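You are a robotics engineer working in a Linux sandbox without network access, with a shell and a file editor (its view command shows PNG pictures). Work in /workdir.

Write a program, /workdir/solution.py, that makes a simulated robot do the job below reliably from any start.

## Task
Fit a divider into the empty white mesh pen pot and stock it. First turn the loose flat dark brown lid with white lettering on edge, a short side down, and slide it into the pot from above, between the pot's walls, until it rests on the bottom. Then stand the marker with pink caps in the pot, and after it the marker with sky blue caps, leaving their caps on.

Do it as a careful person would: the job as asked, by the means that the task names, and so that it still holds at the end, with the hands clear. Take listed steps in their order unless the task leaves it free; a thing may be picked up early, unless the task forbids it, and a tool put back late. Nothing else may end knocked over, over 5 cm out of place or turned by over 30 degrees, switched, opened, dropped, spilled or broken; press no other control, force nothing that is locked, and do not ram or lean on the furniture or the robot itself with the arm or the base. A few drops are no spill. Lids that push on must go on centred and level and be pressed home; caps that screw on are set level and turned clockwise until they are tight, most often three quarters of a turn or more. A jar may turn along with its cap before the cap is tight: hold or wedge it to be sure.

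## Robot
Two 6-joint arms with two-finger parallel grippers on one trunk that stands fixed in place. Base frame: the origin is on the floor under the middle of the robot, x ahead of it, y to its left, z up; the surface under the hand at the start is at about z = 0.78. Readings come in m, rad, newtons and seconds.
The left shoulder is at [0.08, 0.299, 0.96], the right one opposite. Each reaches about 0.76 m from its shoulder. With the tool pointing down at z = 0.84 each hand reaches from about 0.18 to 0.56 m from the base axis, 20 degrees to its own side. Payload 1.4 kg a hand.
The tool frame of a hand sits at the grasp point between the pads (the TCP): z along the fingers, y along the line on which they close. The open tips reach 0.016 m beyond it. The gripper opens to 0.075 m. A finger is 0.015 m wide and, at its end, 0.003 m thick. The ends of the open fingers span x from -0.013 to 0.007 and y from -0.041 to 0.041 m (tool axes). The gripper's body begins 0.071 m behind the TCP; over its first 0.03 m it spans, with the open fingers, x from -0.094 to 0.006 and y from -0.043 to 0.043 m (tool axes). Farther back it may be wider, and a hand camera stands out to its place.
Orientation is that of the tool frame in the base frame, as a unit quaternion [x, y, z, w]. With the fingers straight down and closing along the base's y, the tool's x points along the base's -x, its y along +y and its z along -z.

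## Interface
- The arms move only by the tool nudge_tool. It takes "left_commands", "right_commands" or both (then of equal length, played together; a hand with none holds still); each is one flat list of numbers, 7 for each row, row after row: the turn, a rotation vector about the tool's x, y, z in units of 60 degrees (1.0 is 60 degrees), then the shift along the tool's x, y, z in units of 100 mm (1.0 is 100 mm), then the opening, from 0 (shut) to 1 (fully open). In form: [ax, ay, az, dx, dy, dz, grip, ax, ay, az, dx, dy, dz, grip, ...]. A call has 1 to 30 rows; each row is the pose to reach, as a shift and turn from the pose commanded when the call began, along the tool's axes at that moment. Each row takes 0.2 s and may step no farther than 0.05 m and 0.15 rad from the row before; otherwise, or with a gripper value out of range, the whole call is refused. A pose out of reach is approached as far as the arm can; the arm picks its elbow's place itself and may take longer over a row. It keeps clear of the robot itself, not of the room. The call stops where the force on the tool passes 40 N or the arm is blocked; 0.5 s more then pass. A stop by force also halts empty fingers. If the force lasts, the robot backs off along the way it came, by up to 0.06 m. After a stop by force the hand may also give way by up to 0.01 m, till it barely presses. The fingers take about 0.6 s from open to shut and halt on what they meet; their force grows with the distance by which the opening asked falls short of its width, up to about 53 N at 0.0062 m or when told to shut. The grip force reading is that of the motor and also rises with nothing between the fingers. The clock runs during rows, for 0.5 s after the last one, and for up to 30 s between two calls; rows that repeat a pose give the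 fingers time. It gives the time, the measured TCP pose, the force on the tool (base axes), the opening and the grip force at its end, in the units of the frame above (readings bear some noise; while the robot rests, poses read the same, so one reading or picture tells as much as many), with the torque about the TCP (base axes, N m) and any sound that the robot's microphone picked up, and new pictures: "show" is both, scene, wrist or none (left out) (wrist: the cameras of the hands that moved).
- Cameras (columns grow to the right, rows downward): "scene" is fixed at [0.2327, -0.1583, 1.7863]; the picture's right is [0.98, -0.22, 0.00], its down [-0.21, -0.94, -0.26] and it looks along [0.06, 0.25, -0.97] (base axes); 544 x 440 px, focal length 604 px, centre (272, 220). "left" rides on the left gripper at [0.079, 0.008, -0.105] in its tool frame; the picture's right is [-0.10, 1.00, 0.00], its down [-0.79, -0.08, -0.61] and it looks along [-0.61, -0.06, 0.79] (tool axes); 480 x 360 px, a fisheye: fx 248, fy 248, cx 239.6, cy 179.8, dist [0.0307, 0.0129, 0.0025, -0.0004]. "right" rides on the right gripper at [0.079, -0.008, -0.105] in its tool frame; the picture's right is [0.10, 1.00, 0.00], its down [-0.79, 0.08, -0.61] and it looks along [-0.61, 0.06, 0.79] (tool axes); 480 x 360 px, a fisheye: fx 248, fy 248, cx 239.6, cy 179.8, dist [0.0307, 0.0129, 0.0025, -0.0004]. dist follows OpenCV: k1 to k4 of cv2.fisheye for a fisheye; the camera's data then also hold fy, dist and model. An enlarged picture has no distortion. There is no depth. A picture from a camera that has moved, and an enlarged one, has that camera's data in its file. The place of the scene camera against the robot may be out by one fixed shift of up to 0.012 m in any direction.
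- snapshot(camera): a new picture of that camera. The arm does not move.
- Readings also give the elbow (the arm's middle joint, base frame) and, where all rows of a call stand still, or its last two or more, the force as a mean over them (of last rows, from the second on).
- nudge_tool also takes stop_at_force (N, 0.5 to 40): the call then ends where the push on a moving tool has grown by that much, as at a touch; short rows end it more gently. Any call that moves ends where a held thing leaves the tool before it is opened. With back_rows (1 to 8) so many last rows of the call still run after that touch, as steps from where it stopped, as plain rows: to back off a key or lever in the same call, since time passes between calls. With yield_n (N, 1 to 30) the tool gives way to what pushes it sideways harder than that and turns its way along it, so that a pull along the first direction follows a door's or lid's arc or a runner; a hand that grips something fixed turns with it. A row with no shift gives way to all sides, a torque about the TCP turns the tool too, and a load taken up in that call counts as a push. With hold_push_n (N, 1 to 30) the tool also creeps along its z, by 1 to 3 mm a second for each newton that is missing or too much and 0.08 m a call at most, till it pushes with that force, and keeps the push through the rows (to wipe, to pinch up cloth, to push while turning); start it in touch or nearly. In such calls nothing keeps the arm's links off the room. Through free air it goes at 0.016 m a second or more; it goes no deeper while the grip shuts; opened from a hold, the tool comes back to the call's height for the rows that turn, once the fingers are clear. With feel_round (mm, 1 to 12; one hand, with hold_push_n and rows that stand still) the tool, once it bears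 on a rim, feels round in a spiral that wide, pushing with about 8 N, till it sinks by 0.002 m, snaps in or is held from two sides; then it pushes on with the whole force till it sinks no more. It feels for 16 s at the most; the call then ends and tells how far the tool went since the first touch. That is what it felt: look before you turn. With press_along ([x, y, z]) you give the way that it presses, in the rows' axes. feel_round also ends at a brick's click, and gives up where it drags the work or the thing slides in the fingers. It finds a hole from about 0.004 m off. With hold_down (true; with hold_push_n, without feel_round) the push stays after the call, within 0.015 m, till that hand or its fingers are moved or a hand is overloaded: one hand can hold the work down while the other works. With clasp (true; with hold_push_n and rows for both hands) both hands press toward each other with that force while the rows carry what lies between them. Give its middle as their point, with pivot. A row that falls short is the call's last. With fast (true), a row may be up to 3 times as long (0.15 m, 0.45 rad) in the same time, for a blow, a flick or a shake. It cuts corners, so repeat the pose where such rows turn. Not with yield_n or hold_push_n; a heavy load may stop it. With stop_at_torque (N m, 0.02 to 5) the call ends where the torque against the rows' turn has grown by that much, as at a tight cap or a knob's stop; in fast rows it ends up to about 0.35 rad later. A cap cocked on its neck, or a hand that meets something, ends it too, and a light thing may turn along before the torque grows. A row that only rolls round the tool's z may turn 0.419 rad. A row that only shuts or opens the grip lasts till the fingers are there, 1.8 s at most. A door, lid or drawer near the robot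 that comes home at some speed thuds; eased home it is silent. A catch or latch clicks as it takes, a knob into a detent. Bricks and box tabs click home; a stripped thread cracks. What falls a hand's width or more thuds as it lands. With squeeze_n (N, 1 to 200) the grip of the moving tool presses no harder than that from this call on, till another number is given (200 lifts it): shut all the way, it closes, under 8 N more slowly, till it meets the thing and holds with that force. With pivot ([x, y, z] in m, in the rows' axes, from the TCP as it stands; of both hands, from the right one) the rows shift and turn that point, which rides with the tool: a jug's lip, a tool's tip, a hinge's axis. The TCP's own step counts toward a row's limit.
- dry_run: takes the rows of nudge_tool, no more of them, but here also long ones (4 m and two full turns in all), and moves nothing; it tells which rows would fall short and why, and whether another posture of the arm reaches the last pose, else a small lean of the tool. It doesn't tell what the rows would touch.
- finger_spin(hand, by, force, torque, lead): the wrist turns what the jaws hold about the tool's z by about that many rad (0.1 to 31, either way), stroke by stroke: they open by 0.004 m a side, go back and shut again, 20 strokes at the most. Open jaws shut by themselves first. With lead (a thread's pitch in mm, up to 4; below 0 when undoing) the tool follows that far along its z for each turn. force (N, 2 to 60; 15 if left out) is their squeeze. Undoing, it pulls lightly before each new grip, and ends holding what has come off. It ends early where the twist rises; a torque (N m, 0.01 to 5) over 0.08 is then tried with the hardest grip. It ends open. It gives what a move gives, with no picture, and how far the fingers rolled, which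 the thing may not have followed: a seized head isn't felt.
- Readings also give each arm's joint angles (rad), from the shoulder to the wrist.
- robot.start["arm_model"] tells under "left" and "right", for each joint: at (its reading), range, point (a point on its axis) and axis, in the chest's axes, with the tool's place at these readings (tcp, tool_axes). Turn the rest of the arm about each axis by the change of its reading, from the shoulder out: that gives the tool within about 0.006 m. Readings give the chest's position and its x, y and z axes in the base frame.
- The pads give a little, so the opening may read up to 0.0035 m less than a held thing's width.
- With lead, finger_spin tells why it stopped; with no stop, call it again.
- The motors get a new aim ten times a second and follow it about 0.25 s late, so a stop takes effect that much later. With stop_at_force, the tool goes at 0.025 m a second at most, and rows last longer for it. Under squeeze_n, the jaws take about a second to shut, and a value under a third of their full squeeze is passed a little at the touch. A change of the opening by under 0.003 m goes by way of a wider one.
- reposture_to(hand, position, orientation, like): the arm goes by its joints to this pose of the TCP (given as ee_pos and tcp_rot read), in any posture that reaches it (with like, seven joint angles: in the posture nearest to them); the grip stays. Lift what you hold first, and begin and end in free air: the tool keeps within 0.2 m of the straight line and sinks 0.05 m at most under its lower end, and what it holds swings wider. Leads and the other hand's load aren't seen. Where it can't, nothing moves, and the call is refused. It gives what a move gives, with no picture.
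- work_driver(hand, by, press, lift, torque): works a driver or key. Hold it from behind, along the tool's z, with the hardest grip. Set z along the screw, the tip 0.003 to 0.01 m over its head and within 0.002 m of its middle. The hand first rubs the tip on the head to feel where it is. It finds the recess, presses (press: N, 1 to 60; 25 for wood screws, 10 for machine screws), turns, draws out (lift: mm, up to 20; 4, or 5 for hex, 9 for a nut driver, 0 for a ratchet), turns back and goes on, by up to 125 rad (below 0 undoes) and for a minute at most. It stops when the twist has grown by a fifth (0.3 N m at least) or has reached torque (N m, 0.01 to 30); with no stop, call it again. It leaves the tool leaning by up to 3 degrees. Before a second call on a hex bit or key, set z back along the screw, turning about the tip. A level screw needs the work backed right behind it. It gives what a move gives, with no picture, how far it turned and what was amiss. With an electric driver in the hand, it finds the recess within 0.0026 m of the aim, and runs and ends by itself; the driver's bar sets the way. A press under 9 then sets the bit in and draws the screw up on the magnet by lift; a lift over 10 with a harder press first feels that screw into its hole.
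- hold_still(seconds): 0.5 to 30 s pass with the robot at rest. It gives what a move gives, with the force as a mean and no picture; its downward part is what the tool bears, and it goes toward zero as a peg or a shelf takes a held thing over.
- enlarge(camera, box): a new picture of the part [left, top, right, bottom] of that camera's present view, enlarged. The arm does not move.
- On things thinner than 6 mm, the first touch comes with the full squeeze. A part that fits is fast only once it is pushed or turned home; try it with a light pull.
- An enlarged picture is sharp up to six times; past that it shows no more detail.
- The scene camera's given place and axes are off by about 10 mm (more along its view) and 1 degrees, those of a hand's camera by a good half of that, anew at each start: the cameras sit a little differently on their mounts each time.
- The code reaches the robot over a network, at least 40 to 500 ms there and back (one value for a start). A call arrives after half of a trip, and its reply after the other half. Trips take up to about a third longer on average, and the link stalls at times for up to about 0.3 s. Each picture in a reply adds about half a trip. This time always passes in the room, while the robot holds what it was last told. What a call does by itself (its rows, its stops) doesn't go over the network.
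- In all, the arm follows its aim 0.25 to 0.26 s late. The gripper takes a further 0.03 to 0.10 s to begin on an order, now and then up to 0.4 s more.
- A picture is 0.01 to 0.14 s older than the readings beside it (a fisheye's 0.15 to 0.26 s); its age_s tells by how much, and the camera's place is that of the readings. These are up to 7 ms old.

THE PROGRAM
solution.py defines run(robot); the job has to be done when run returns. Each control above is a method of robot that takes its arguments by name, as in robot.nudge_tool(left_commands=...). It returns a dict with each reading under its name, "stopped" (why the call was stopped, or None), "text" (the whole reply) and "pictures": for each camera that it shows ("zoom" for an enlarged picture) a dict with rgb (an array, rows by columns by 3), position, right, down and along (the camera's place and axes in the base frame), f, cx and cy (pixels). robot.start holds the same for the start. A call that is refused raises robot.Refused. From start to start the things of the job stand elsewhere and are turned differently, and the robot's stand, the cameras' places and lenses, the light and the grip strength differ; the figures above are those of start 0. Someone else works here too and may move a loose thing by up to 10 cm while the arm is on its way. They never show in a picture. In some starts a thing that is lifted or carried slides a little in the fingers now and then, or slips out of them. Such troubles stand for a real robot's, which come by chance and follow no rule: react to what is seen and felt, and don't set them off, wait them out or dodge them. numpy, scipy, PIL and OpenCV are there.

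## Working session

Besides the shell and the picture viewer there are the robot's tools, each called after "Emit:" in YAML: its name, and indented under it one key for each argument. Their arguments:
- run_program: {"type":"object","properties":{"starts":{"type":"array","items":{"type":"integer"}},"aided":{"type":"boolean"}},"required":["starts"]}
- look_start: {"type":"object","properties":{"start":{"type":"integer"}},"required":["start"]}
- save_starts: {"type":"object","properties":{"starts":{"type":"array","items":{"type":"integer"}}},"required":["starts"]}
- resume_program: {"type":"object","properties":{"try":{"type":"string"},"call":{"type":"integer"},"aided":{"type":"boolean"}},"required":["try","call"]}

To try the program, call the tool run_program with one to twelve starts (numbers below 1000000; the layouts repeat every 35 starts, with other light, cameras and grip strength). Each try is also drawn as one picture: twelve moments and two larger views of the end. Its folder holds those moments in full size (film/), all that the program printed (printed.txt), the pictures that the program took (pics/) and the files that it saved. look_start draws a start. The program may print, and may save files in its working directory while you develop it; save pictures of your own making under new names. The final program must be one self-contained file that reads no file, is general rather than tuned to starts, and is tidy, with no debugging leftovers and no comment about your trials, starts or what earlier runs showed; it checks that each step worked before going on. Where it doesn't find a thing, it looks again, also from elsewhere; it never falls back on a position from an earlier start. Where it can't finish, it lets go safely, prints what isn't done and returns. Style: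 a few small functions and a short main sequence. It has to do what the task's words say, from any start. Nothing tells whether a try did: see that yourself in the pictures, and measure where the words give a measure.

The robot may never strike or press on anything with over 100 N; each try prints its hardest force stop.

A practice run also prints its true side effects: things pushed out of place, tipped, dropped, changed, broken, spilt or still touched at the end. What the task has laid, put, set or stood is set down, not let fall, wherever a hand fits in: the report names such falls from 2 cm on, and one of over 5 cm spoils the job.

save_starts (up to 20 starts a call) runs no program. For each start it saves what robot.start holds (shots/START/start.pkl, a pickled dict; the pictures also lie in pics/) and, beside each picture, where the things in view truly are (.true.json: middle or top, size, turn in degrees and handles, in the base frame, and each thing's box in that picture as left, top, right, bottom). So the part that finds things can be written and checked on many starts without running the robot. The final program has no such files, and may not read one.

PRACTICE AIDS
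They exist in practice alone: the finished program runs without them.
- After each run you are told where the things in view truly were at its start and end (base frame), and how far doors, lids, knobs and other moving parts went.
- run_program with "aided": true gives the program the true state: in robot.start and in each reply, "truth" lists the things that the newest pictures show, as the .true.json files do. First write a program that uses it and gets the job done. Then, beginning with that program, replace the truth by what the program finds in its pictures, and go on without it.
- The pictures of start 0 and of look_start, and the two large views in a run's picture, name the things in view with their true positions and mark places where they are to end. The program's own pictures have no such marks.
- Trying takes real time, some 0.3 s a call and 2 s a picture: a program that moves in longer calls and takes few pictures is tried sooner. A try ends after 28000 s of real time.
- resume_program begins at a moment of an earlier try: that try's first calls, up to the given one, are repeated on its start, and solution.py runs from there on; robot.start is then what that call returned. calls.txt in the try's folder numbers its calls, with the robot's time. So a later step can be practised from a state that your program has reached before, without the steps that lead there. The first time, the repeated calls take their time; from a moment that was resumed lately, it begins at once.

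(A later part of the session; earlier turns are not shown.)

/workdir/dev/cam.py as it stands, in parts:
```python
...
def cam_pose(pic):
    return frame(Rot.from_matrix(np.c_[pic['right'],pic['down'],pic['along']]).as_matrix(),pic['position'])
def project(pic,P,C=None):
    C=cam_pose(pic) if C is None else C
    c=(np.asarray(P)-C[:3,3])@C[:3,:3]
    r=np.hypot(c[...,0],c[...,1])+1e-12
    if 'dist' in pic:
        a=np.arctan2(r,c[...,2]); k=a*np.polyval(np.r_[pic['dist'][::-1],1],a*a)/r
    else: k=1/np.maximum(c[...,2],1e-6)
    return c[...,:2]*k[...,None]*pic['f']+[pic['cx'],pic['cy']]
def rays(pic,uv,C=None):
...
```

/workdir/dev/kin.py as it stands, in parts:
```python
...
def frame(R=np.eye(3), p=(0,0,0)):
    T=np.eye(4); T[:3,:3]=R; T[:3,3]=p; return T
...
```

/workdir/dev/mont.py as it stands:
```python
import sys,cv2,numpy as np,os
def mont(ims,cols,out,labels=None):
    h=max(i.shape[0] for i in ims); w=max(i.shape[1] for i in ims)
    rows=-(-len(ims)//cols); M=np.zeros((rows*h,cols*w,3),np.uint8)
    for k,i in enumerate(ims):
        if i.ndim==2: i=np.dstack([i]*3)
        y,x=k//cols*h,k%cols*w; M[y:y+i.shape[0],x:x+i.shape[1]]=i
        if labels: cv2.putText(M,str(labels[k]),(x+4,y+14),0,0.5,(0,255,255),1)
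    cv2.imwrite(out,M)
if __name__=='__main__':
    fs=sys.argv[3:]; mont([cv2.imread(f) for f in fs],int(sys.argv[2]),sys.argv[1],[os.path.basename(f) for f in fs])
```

View /tmp/m2.png

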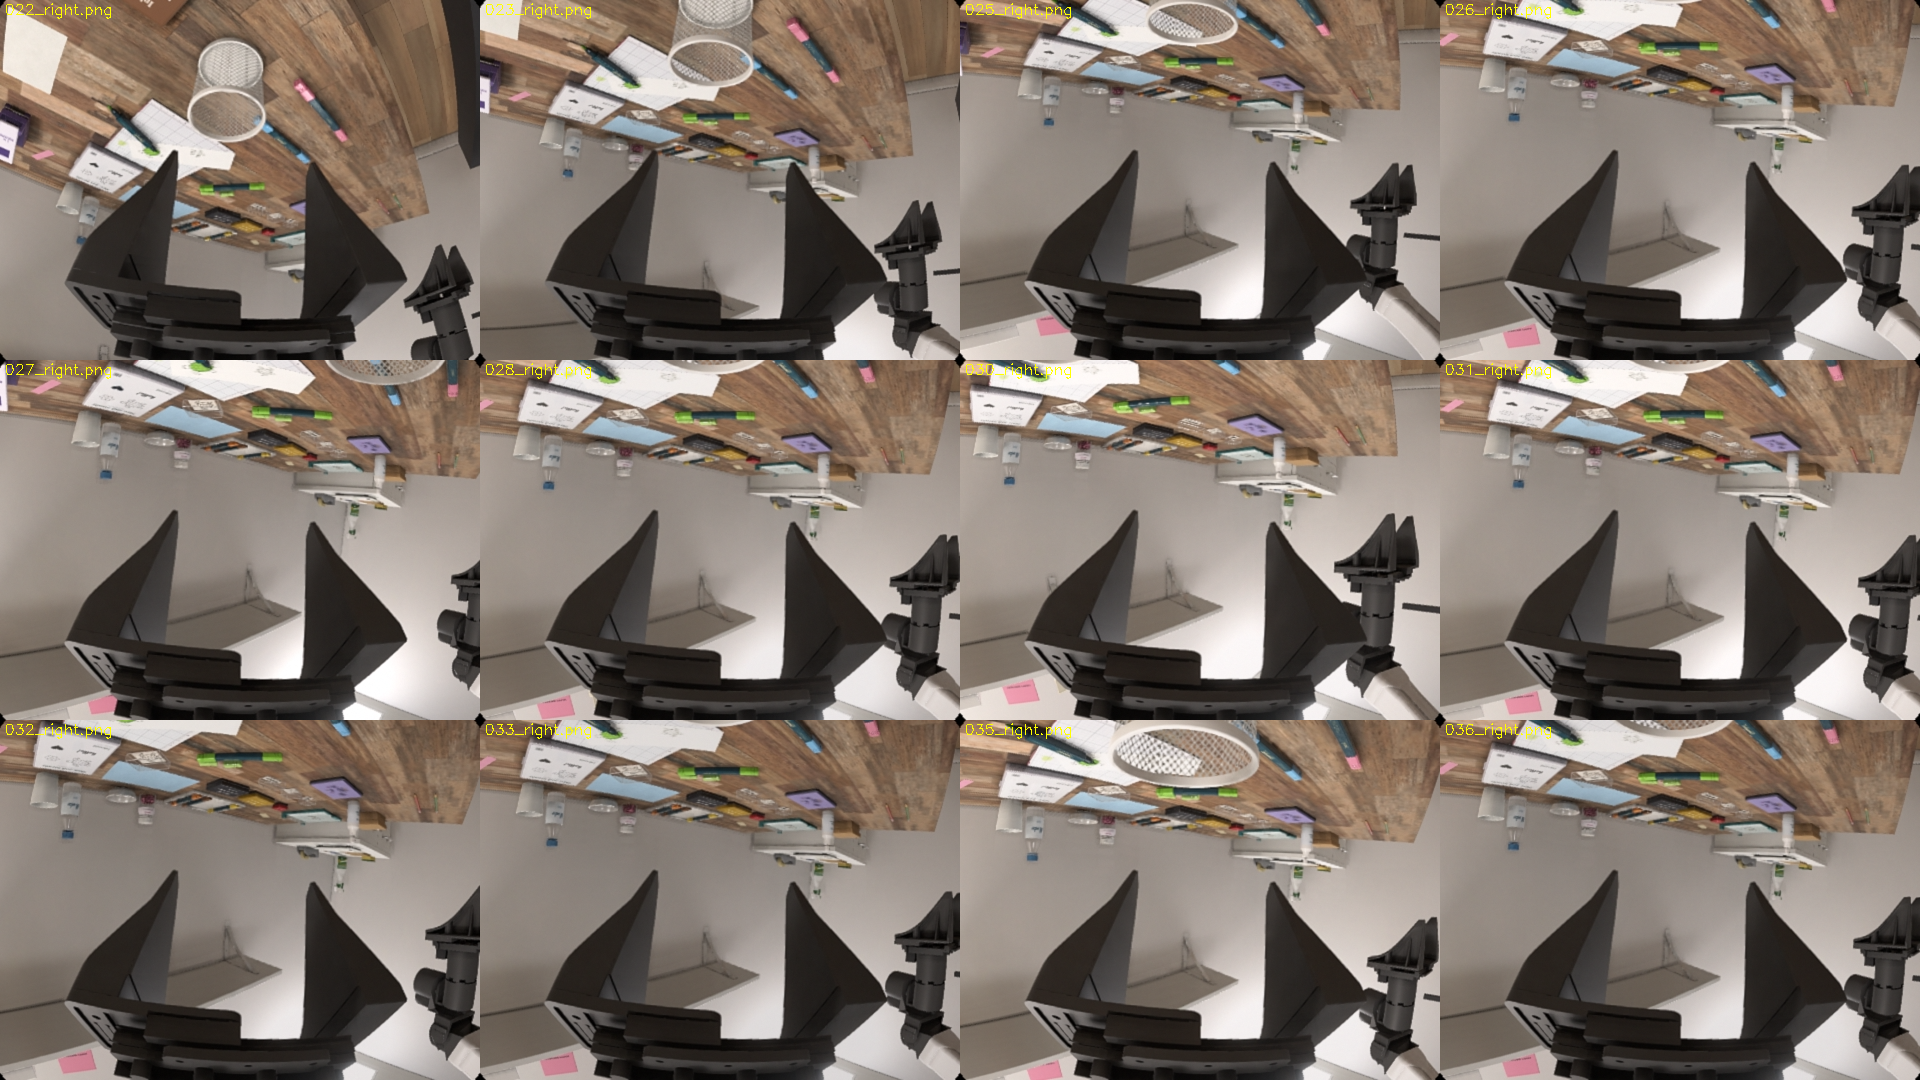

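View /tmp/m3.png

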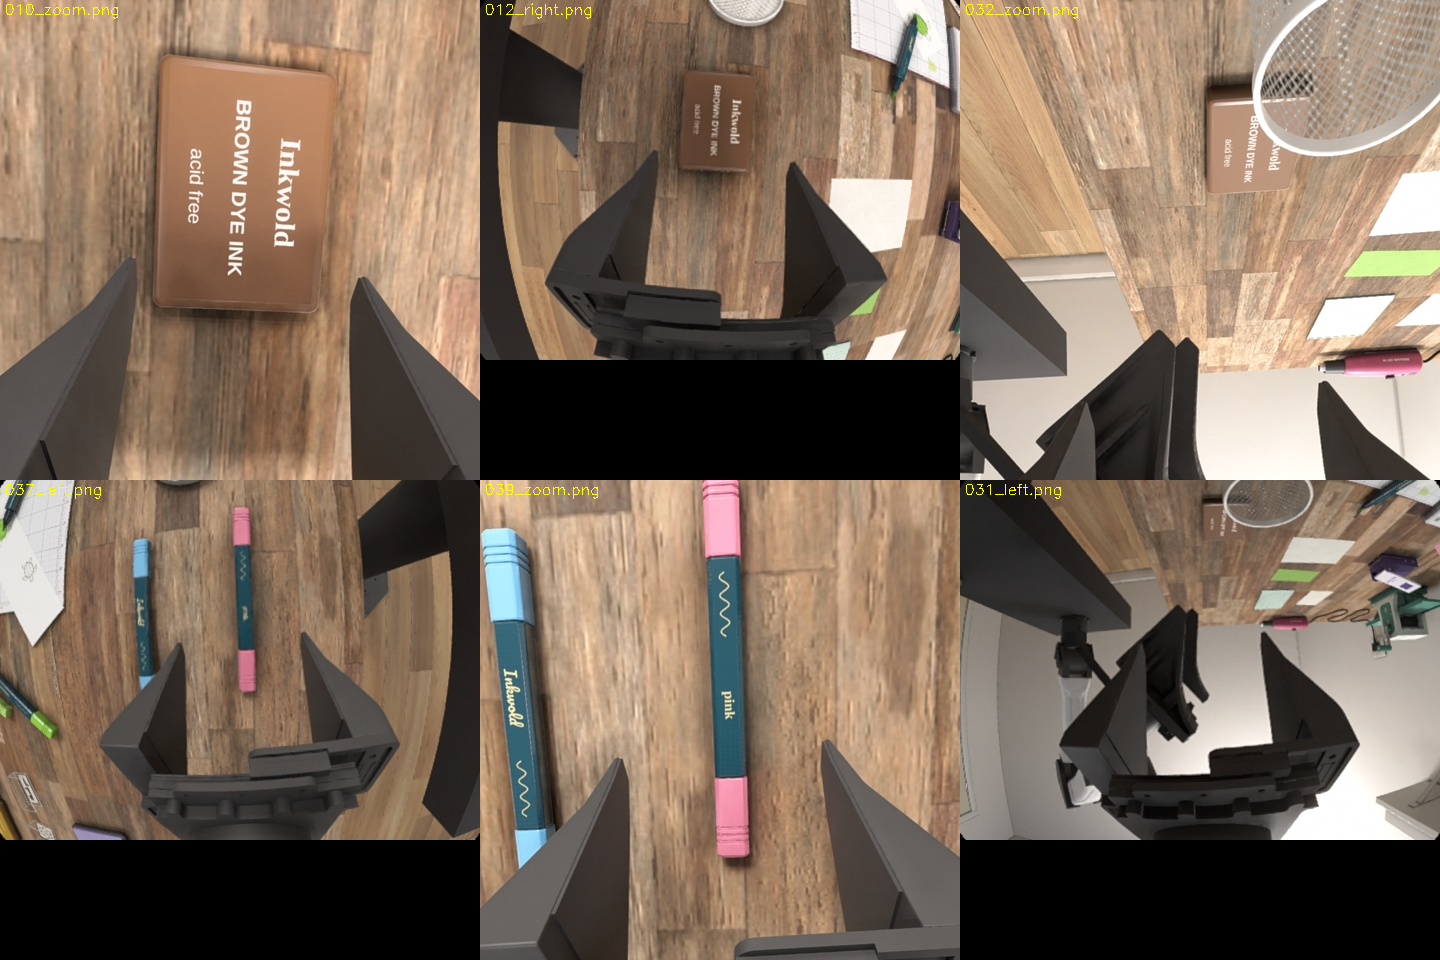

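```bash
cd /workdir && cat > /tmp/a.py <<'E'
import sys; sys.path.insert(0,'dev')
from cam import *
from mont import mont
import pickle
np.set_printoptions(precision=4,suppress=True,linewidth=200)
ims=[]
for s in range(12):
    st=pickle.load(open(f'shots/{s}/start.pkl','rb'))
    for h in ('right','left'):
        p=st['pictures'][h]
        T=frame(Rot.from_quat(st[h+'_tcp_rot']).as_matrix(),st[h+'_ee_pos'])
        C=np.linalg.inv(T)@cam_pose(p)
        if h=='right': print(s,h,C[:3,3],C[:3,2],C[:3,0],p['f'],p['cx'],p['cy'],p['dist'],p['rgb'].shape)
        im=p['rgb'].copy(); im=cv2.resize(im[120:230,130:360],None,fx=2,fy=2,interpolation=cv2.INTER_CUBIC)
        for y in (-.0375,.0375):
            u=(project(p,(T@[0.003,y,.016,1])[:3])-[130,120]+.5)*2
            cv2.circle(im,(int(u[0]),int(u[1])),2,(0,255,0),-1)
        ims.append(im[...,::-1])
mont(ims,4,'/tmp/m.png')
print(p.keys())
E
python /tmp/a.py
```

```text
0 right [ 0.0788 -0.0073 -0.1055] [-0.6091  0.0582  0.7909] [0.0966 0.9953 0.0011] 248.0 239.6 179.8 [ 0.0307  0.0129  0.0025 -0.0004] (360, 480, 3)
1 right [ 0.0792 -0.0071 -0.1055] [-0.6085  0.0589  0.7913] [0.0983 0.9952 0.0015] 248.0 239.6 179.8 [ 0.0307  0.0129  0.0025 -0.0004] (360, 480, 3)
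2 right [ 0.0788 -0.0084 -0.1057] [-0.6093  0.061   0.7906] [0.1    0.995  0.0004] 248.0 239.6 179.8 [ 0.0307  0.0129  0.0025 -0.0004] (360, 480, 3)
3 right [ 0.0789 -0.0072 -0.1057] [-0.6103  0.0604  0.7899] [ 0.0983  0.9952 -0.0002] 248.0 239.6 179.8 [ 0.0307  0.0129  0.0025 -0.0004] (360, 480, 3)
4 right [ 0.0788 -0.0082 -0.1058] [-0.6104  0.062   0.7897] [ 0.0981  0.9952 -0.0023] 248.0 239.6 179.8 [ 0.0307  0.0129  0.0025 -0.0004] (360, 480, 3)
5 right [ 0.0788 -0.0074 -0.1055] [-0.6095  0.0622  0.7903] [ 0.0987  0.9951 -0.0022] 248.0 239.6 179.8 [ 0.0307  0.0129  0.0025 -0.0004] (360, 480, 3)
6 right [ 0.0796 -0.0073 -0.1054] [-0.6094  0.0582  0.7907] [0.0959 0.9954 0.0006] 248.0 239.6 179.8 [ 0.0307  0.0129  0.0025 -0.0004] (360, 480, 3)
7 right [ 0.0785 -0.0078 -0.1058] [-0.6097  0.0587  0.7904] [0.097  0.9953 0.0009] 248.0 239.6 179.8 [ 0.0307  0.0129  0.0025 -0.0004] (360, 480, 3)
8 right [ 0.0797 -0.0083 -0.1059] [-0.6076  0.0604  0.792 ] [ 0.0976  0.9952 -0.0011] 248.0 239.6 179.8 [ 0.0307  0.0129  0.0025 -0.0004] (360, 480, 3)
9 right [ 0.0795 -0.0072 -0.1052] [-0.6094  0.0596  0.7906] [0.0985 0.9951 0.0009] 248.0 239.6 179.8 [ 0.0307  0.0129  0.0025 -0.0004] (360, 480, 3)
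10 right [ 0.0797 -0.0073 -0.1059] [-0.6096  0.0591  0.7905] [0.0966 0.9953 0.0001] 248.0 239.6 179.8 [ 0.0307  0.0129  0.0025 -0.0004] (360, 480, 3)
11 right [ 0.0798 -0.0078 -0.1056] [-0.6089  0.0605  0.791 ] [0.0992 0.9951 0.0003] 248.0 239.6 179.8 [ 0.0307  0.0129  0.0025 -0.0004] (360, 480, 3)
dict_keys(['position', 'right', 'down', 'along', 'f', 'cx', 'cy', 'fy', 'dist', 'model', 'age_s', 'rgb'])
```

View /tmp/m.png

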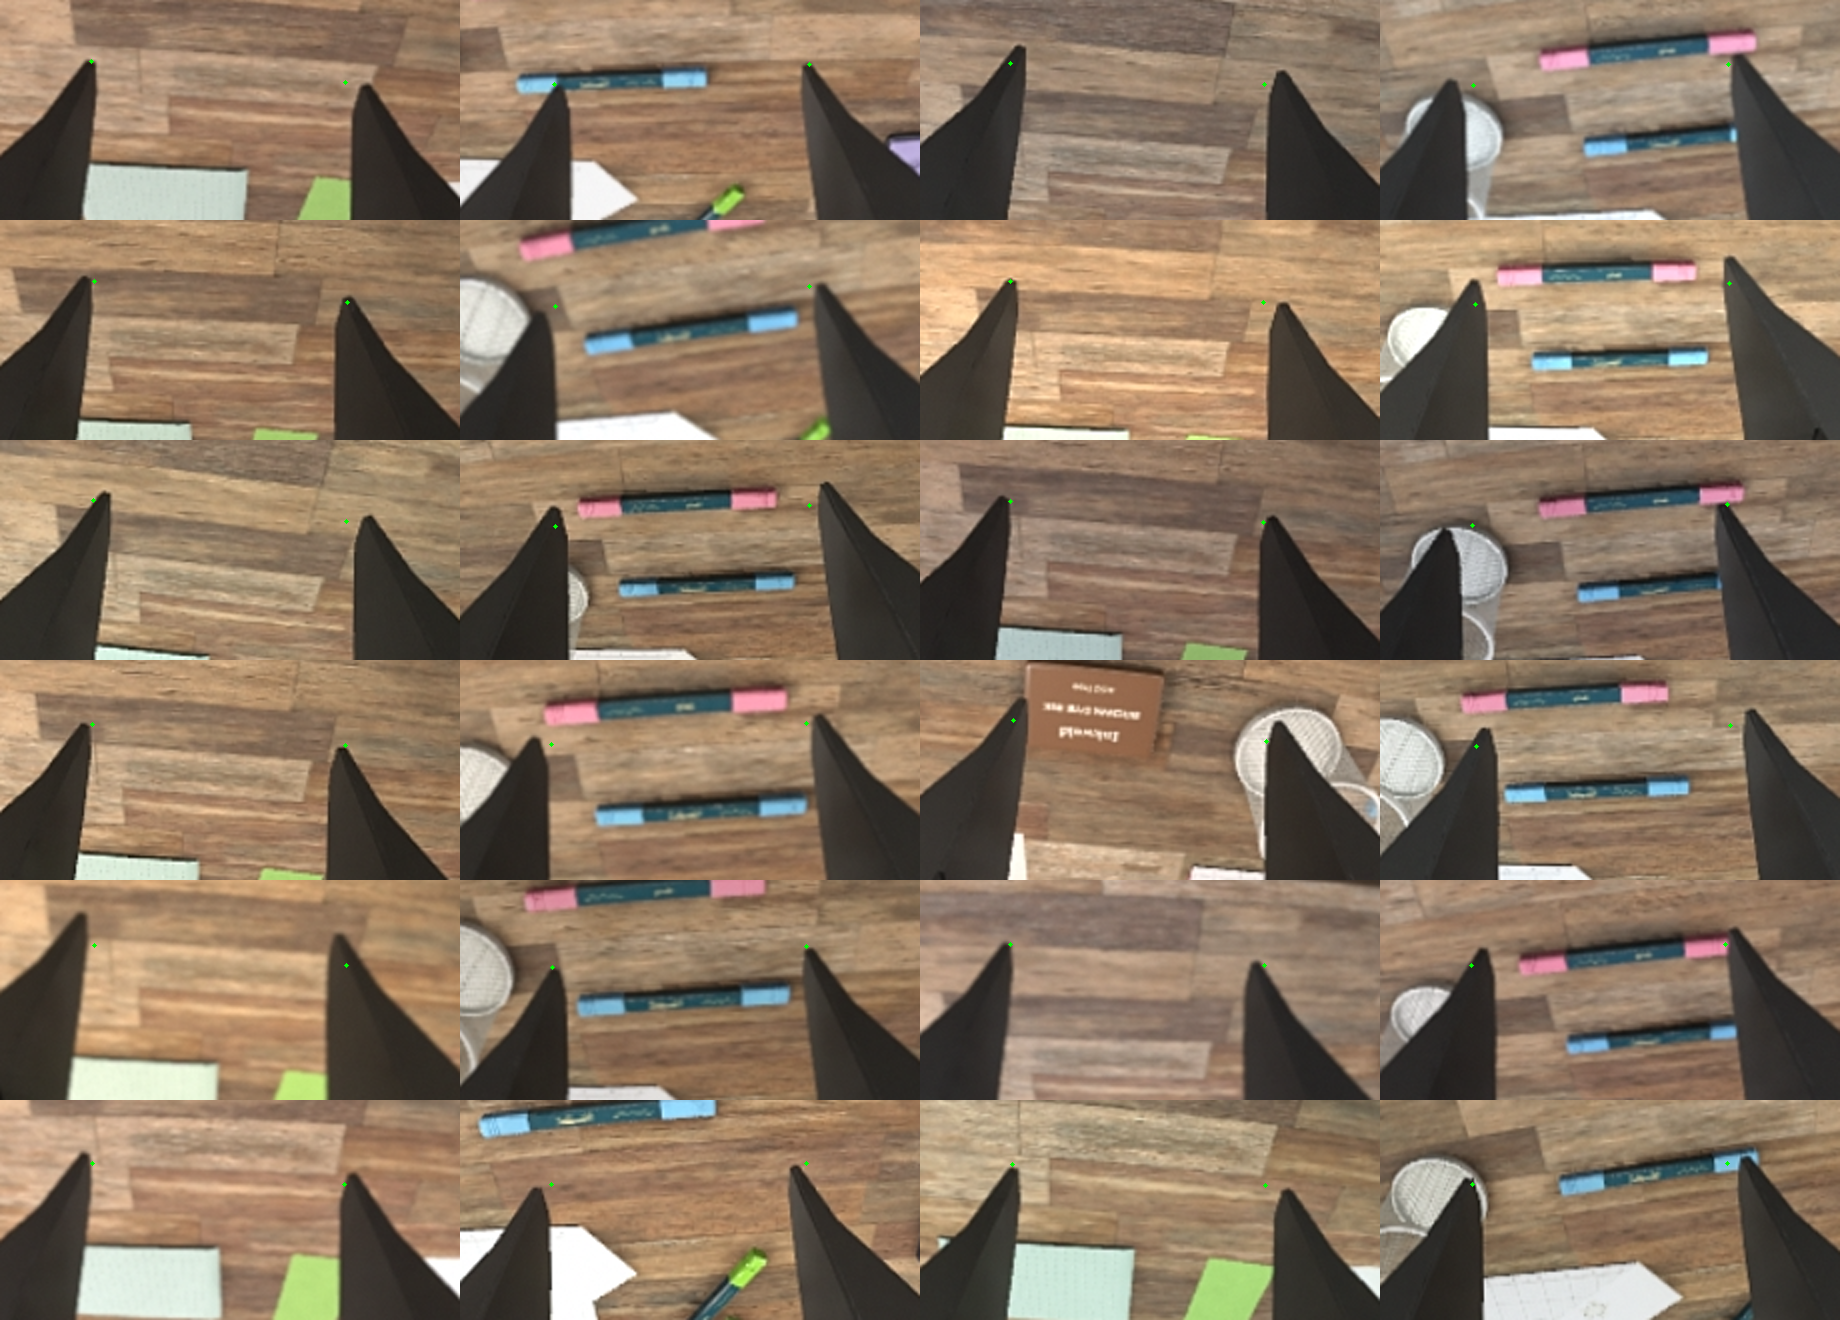

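```bash
cd /workdir && cat > /tmp/a.py <<'E'
import sys; sys.path.insert(0,'dev')
from cam import *
from mont import mont
import pickle
np.set_printoptions(precision=1,suppress=True,linewidth=200)
def tips(p,T):
    g=cv2.resize(p['rgb'].max(2).astype(np.float32),None,fx=4,fy=4,interpolation=cv2.INTER_CUBIC)
    g=cv2.GaussianBlur(g,(0,0),2); out=[]
    for y in (-.039,.039):
        u,v=(project(p,(T@[0.003,y,.016,1])[:3])*4).astype(int)
        w=g[v-100:v+180,u-100:u+100]; lo=np.percentile(w[-60:],15); hi=np.median(w[:120])
        n,lab=cv2.connectedComponents((w<(lo*.55+hi*.45)).astype(np.uint8))
        k=np.bincount(lab[-1])[1:].argmax()+1; ys,xs=np.nonzero(lab==k); t=ys.min()
        out.append([(xs[ys<t+8].mean()+u-100+.5)/4-.5,(t+v-100)/4-.5])
    return np.array(out)
R={'right':[],'left':[]}
for s in range(40):
    st=pickle.load(open(f'shots/{s}/start.pkl','rb'))
    for h in ('right','left'):
        p=st['pictures'][h]
        T=frame(Rot.from_quat(st[h+'_tcp_rot']).as_matrix(),st[h+'_ee_pos'])
        u=tips(p,T); C=np.linalg.inv(T)@cam_pose(p)
        d=rays(p,u,C); 
        # both tips at the same tool z
        d=d/d[:,2:]; k=.078/(d[1,1]-d[0,1]); P=C[:3,3]+k*d
        R[h].append(np.r_[P.mean(0)*1000,np.degrees((P[1,0]-P[0,0])/.078)])
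for h in R:
    a=np.array(R[h]); print(h,np.median(a,0),a.std(0)); print(a.T)
E
python /tmp/a.py; cat > /tmp/b.py <<'E'
import sys; sys.path.insert(0,'dev')
import pickle
L=pickle.load(open('runs/007_start1/log.pkl','rb'))
for t,r in L[:12]: print(t,[(k,v['rgb'].shape,round(v['f']),v['cx'],v['cy']) for k,v in r['pictures'].items()])
E
python /tmp/b.py
```

```text
right [ 6.4  0.2 15.1  0. ] [5.6 3.7 6.  0.4]
[[ 7.4  7.2  4.5  6.4  5.9  6.4  1.4  7.3  9.7 -0.8  7.8  6.5  7.8 -3.8 15.1  8.4  3.7 23.9  1.7  8.7  6.7 -5.1  3.3  5.7 10.3  8.1  5.4  1.7 10.1  7.4  0.2 -8.2  4.8  3.6 15.3  1.  12.9  4.9 12.4
   5.7]
 [ 2.5  3.8 -1.4  2.7  5.  -0.2 -1.5  2.7 -3.8 -1.8 -0.3  3.   2.7  0.3 -0.3 -5.2 -7.   0.5 -7.6 -8.4 -2.9  1.2  1.4 -8.6 -7.9  1.2  0.7 -2.3  0.9  3.2  4.2 -2.   0.2  4.6 -1.1 -2.8  1.4  2.6  3.6
  -4.9]
 [ 9.3 18.4 16.8 11.4 16.  13.9 17.9 21.6 22.7 22.6 14.4  9.4 14.  20.2 16.7  6.2 15.   2.2 20.9  3.3 18.9 24.2 12.8  5.1  9.9 15.2 14.7 26.   7.8  9.  21.6 22.8 19.1 18.  12.  26.7 13.8 15.6 11.
  11.8]
 [-0.1 -0.5  0.4  0.  -0.1  0.6 -0.8 -0.6  0.   0.5  0.5  0.6 -0.5  0.6  0.5  0.4  0.2 -0.3 -0.1 -0.4 -0.3  0.1  0.3  0.1  0.4 -0.6 -0.1  0.1 -0.3  0.1 -0.   0.4 -0.1  0.5 -0.   0.1  0.3 -0.1  0.4
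  -0.5]]
left [ 7.7  0.4 16.   0. ] [6.6 3.4 8.6 2.2]
[[ -8.2  11.6  14.7   7.   10.4   2.   10.7   7.9   0.3   0.4   1.2   8.2   4.2   4.4  15.8   9.8   3.5   5.6   9.5   3.4  18.8   5.9  10.5  18.4  12.7   1.2   2.1  -2.7   1.2  -4.2   7.6   1.6
   10.   18.3   8.6   0.4  16.1   8.6  18.8  15. ]
 [  3.5  -0.9  -1.5   0.3   3.   -1.7   0.2   4.9   0.7   1.7  -4.2   2.5  -2.2  -5.   -2.1  -3.2  -0.2  -5.    4.6  -3.9  -4.1   2.8   4.7   0.4   0.9   2.9   3.3   0.3   3.8   7.7  -1.9   3.6
    1.2  -3.4  -7.    0.8   1.6   6.8  -2.4  -2.6]
 [ 38.7   6.7   3.   24.3  15.4  20.    8.4  17.4  19.5  29.9  18.1  10.8  12.6  23.9   8.2  22.2  24.8  14.9  13.5  15.8  -0.2  21.5  18.3   5.9  15.1  28.   19.5  13.9  24.4  34.5  19.   16.3
   15.6  -3.9  14.2  18.3   7.3   9.2  17.8   8. ]
 [ -3.8   0.3  -3.9   0.4   0.5  -1.8  -0.   -0.7  -0.7   0.1  -0.1  -0.2   0.6   0.    0.2  -0.3  -0.2  -0.7   0.2  -0.5   0.4  -0.1   0.7 -11.    0.8   0.3   0.4   0.7   0.4  -2.3  -5.6   0.5
    0.7  -4.5   0.4  -0.2  -0.8   0.3  -0.1   0.3]]
start [('scene', (440, 544, 3), 604, 272.0, 220.0), ('right', (360, 480, 3), 248, 239.6, 179.8), ('left', (360, 480, 3), 248, 239.6, 179.8)]
park []
park []
scene [('scene', (440, 544, 3), 604, 272.0, 220.0)]
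quad [('zoom', (440, 544, 3), 1209, 0.0, 440.0)]
quad [('zoom', (440, 544, 3), 1209, 0.0, 0.0)]
quad [('zoom', (440, 544, 3), 1209, 544.0, 440.0)]
quad [('zoom', (440, 544, 3), 1209, 544.0, 0.0)]
pick [('right', (360, 480, 3), 248, 239.6, 179.8)]
pick [('right', (360, 480, 3), 248, 239.6, 179.8)]
pick [('right', (360, 480, 3), 248, 239.6, 179.8)]
pick [('right', (360, 480, 3), 248, 239.6, 179.8)]
```

```bash
cd /workdir && cat > /tmp/a.py <<'E'
import sys; sys.path.insert(0,'dev')
from cam import *
from mont import mont
import pickle
ims=[]
for s in (0,1,3,8):
    L=pickle.load(open(f'runs/007_start{s}/log.pkl','rb'))
    p=[r for t,r in L if t=='pick'][2]['pictures']['right']
    im=p['rgb'][10:230,120:380]; l=np.log(cv2.GaussianBlur(im.astype(np.float32),(0,0),.7)+4)
    a=l[...,0]-l[...,1]; b=l[...,2]-l[...,1]; L_=l.mean(2)
    f=lambda x,k:cv2.resize(np.clip(128+(x-np.median(x))*k,0,255).astype(np.uint8),None,fx=1.8,fy=1.8)
    ims+=[cv2.resize(im[...,::-1],None,fx=1.8,fy=1.8),f(a,600),f(b,600),f(L_,200)]
    print(s,np.median(a),np.median(b),a[60:100,110:120].mean())
mont(ims,4,'/tmp/m.png')
E
python /tmp/a.py
```

```text
0 0.22392726 -0.2233181 0.29911807
1 0.15321541 -0.16250253 0.2894782
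3 0.22995996 -0.2772689 0.27997497
8 0.22781062 -0.29403138 0.1976467
```

View /tmp/m.png

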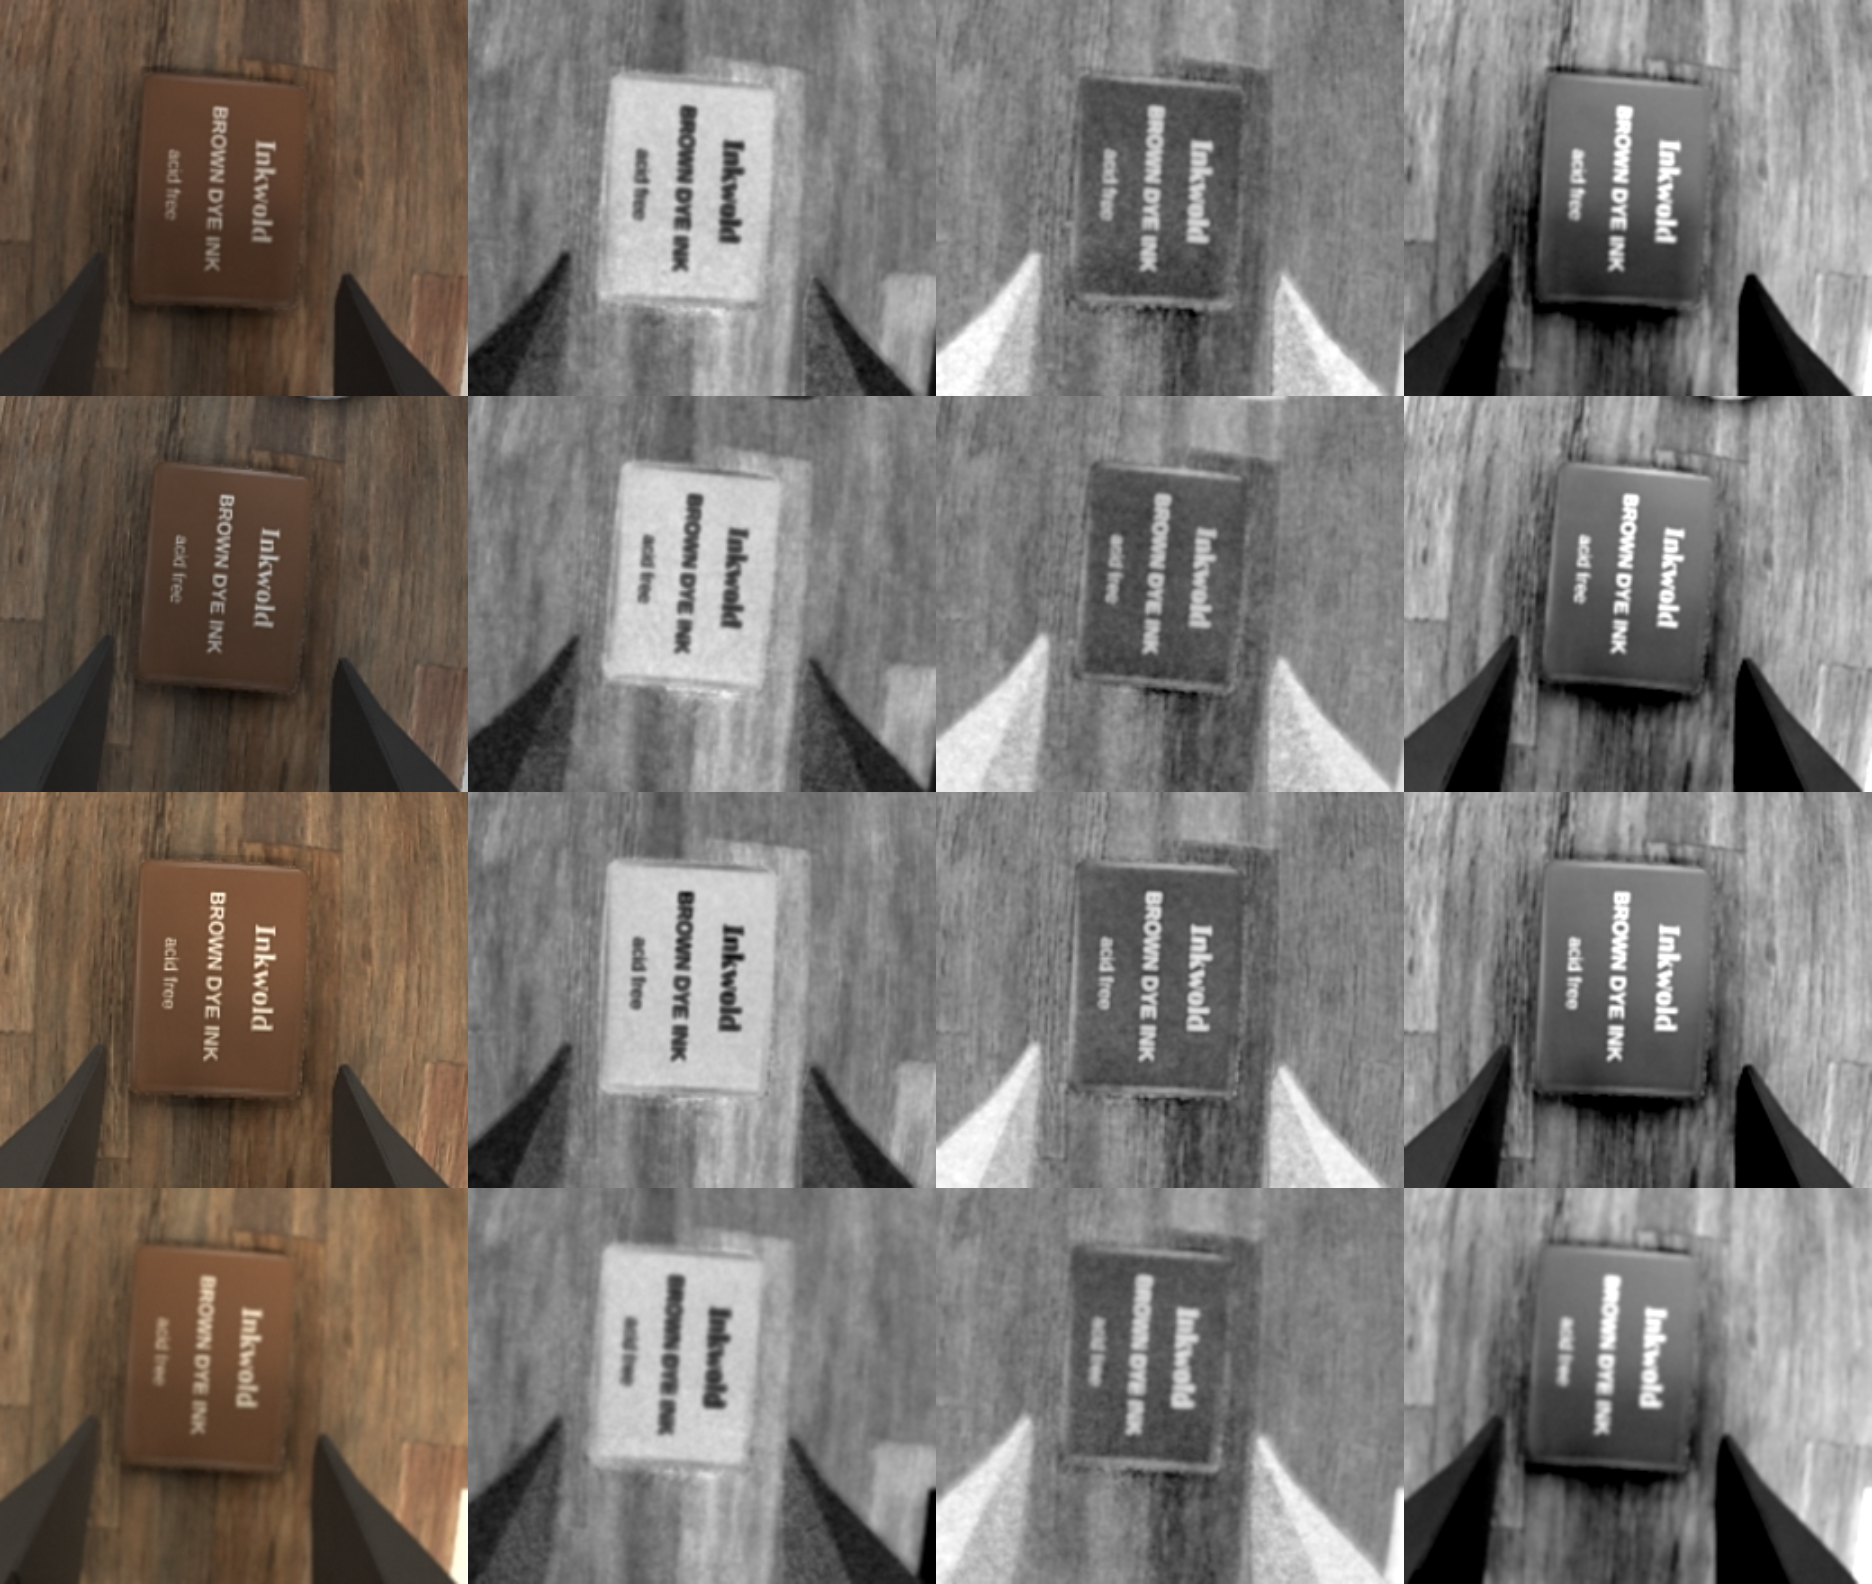

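```bash
cd /workdir && cat > /tmp/a.py <<'E'
import sys; sys.path.insert(0,'dev')
from cam import *
from mont import mont
import pickle
ims=[cv2.resize(cv2.imread('runs/003_start0/pics/001_zoom.png'),(600,485))]
for s,k,box in ((0,-11,(150,20,310,150)),(0,-10,(150,0,310,130)),(0,-2,(130,0,330,160)),(8,-11,(150,20,310,150)),(8,-2,(130,0,330,160))):
    L=pickle.load(open(f'runs/007_start{s}/log.pkl','rb'))
    p=L[k-1 if k<-5 else k][1]['pictures']['right']
    im=p['rgb'][box[1]:box[3],box[0]:box[2],::-1]; ims.append(cv2.resize(im,(600,485),interpolation=cv2.INTER_CUBIC))
mont(ims,3,'/tmp/m.png')
ks=set()
for s in range(40):
    st=pickle.load(open(f'shots/{s}/start.pkl','rb')); p=st['pictures']['scene']; ks.add((tuple(p),p['rgb'].shape,p['cx'],p['cy']))
print(ks)
E
python /tmp/a.py
```

```text
{(('position', 'right', 'down', 'along', 'f', 'cx', 'cy', 'age_s', 'rgb'), (440, 544, 3), 272.0, 220.0)}
```

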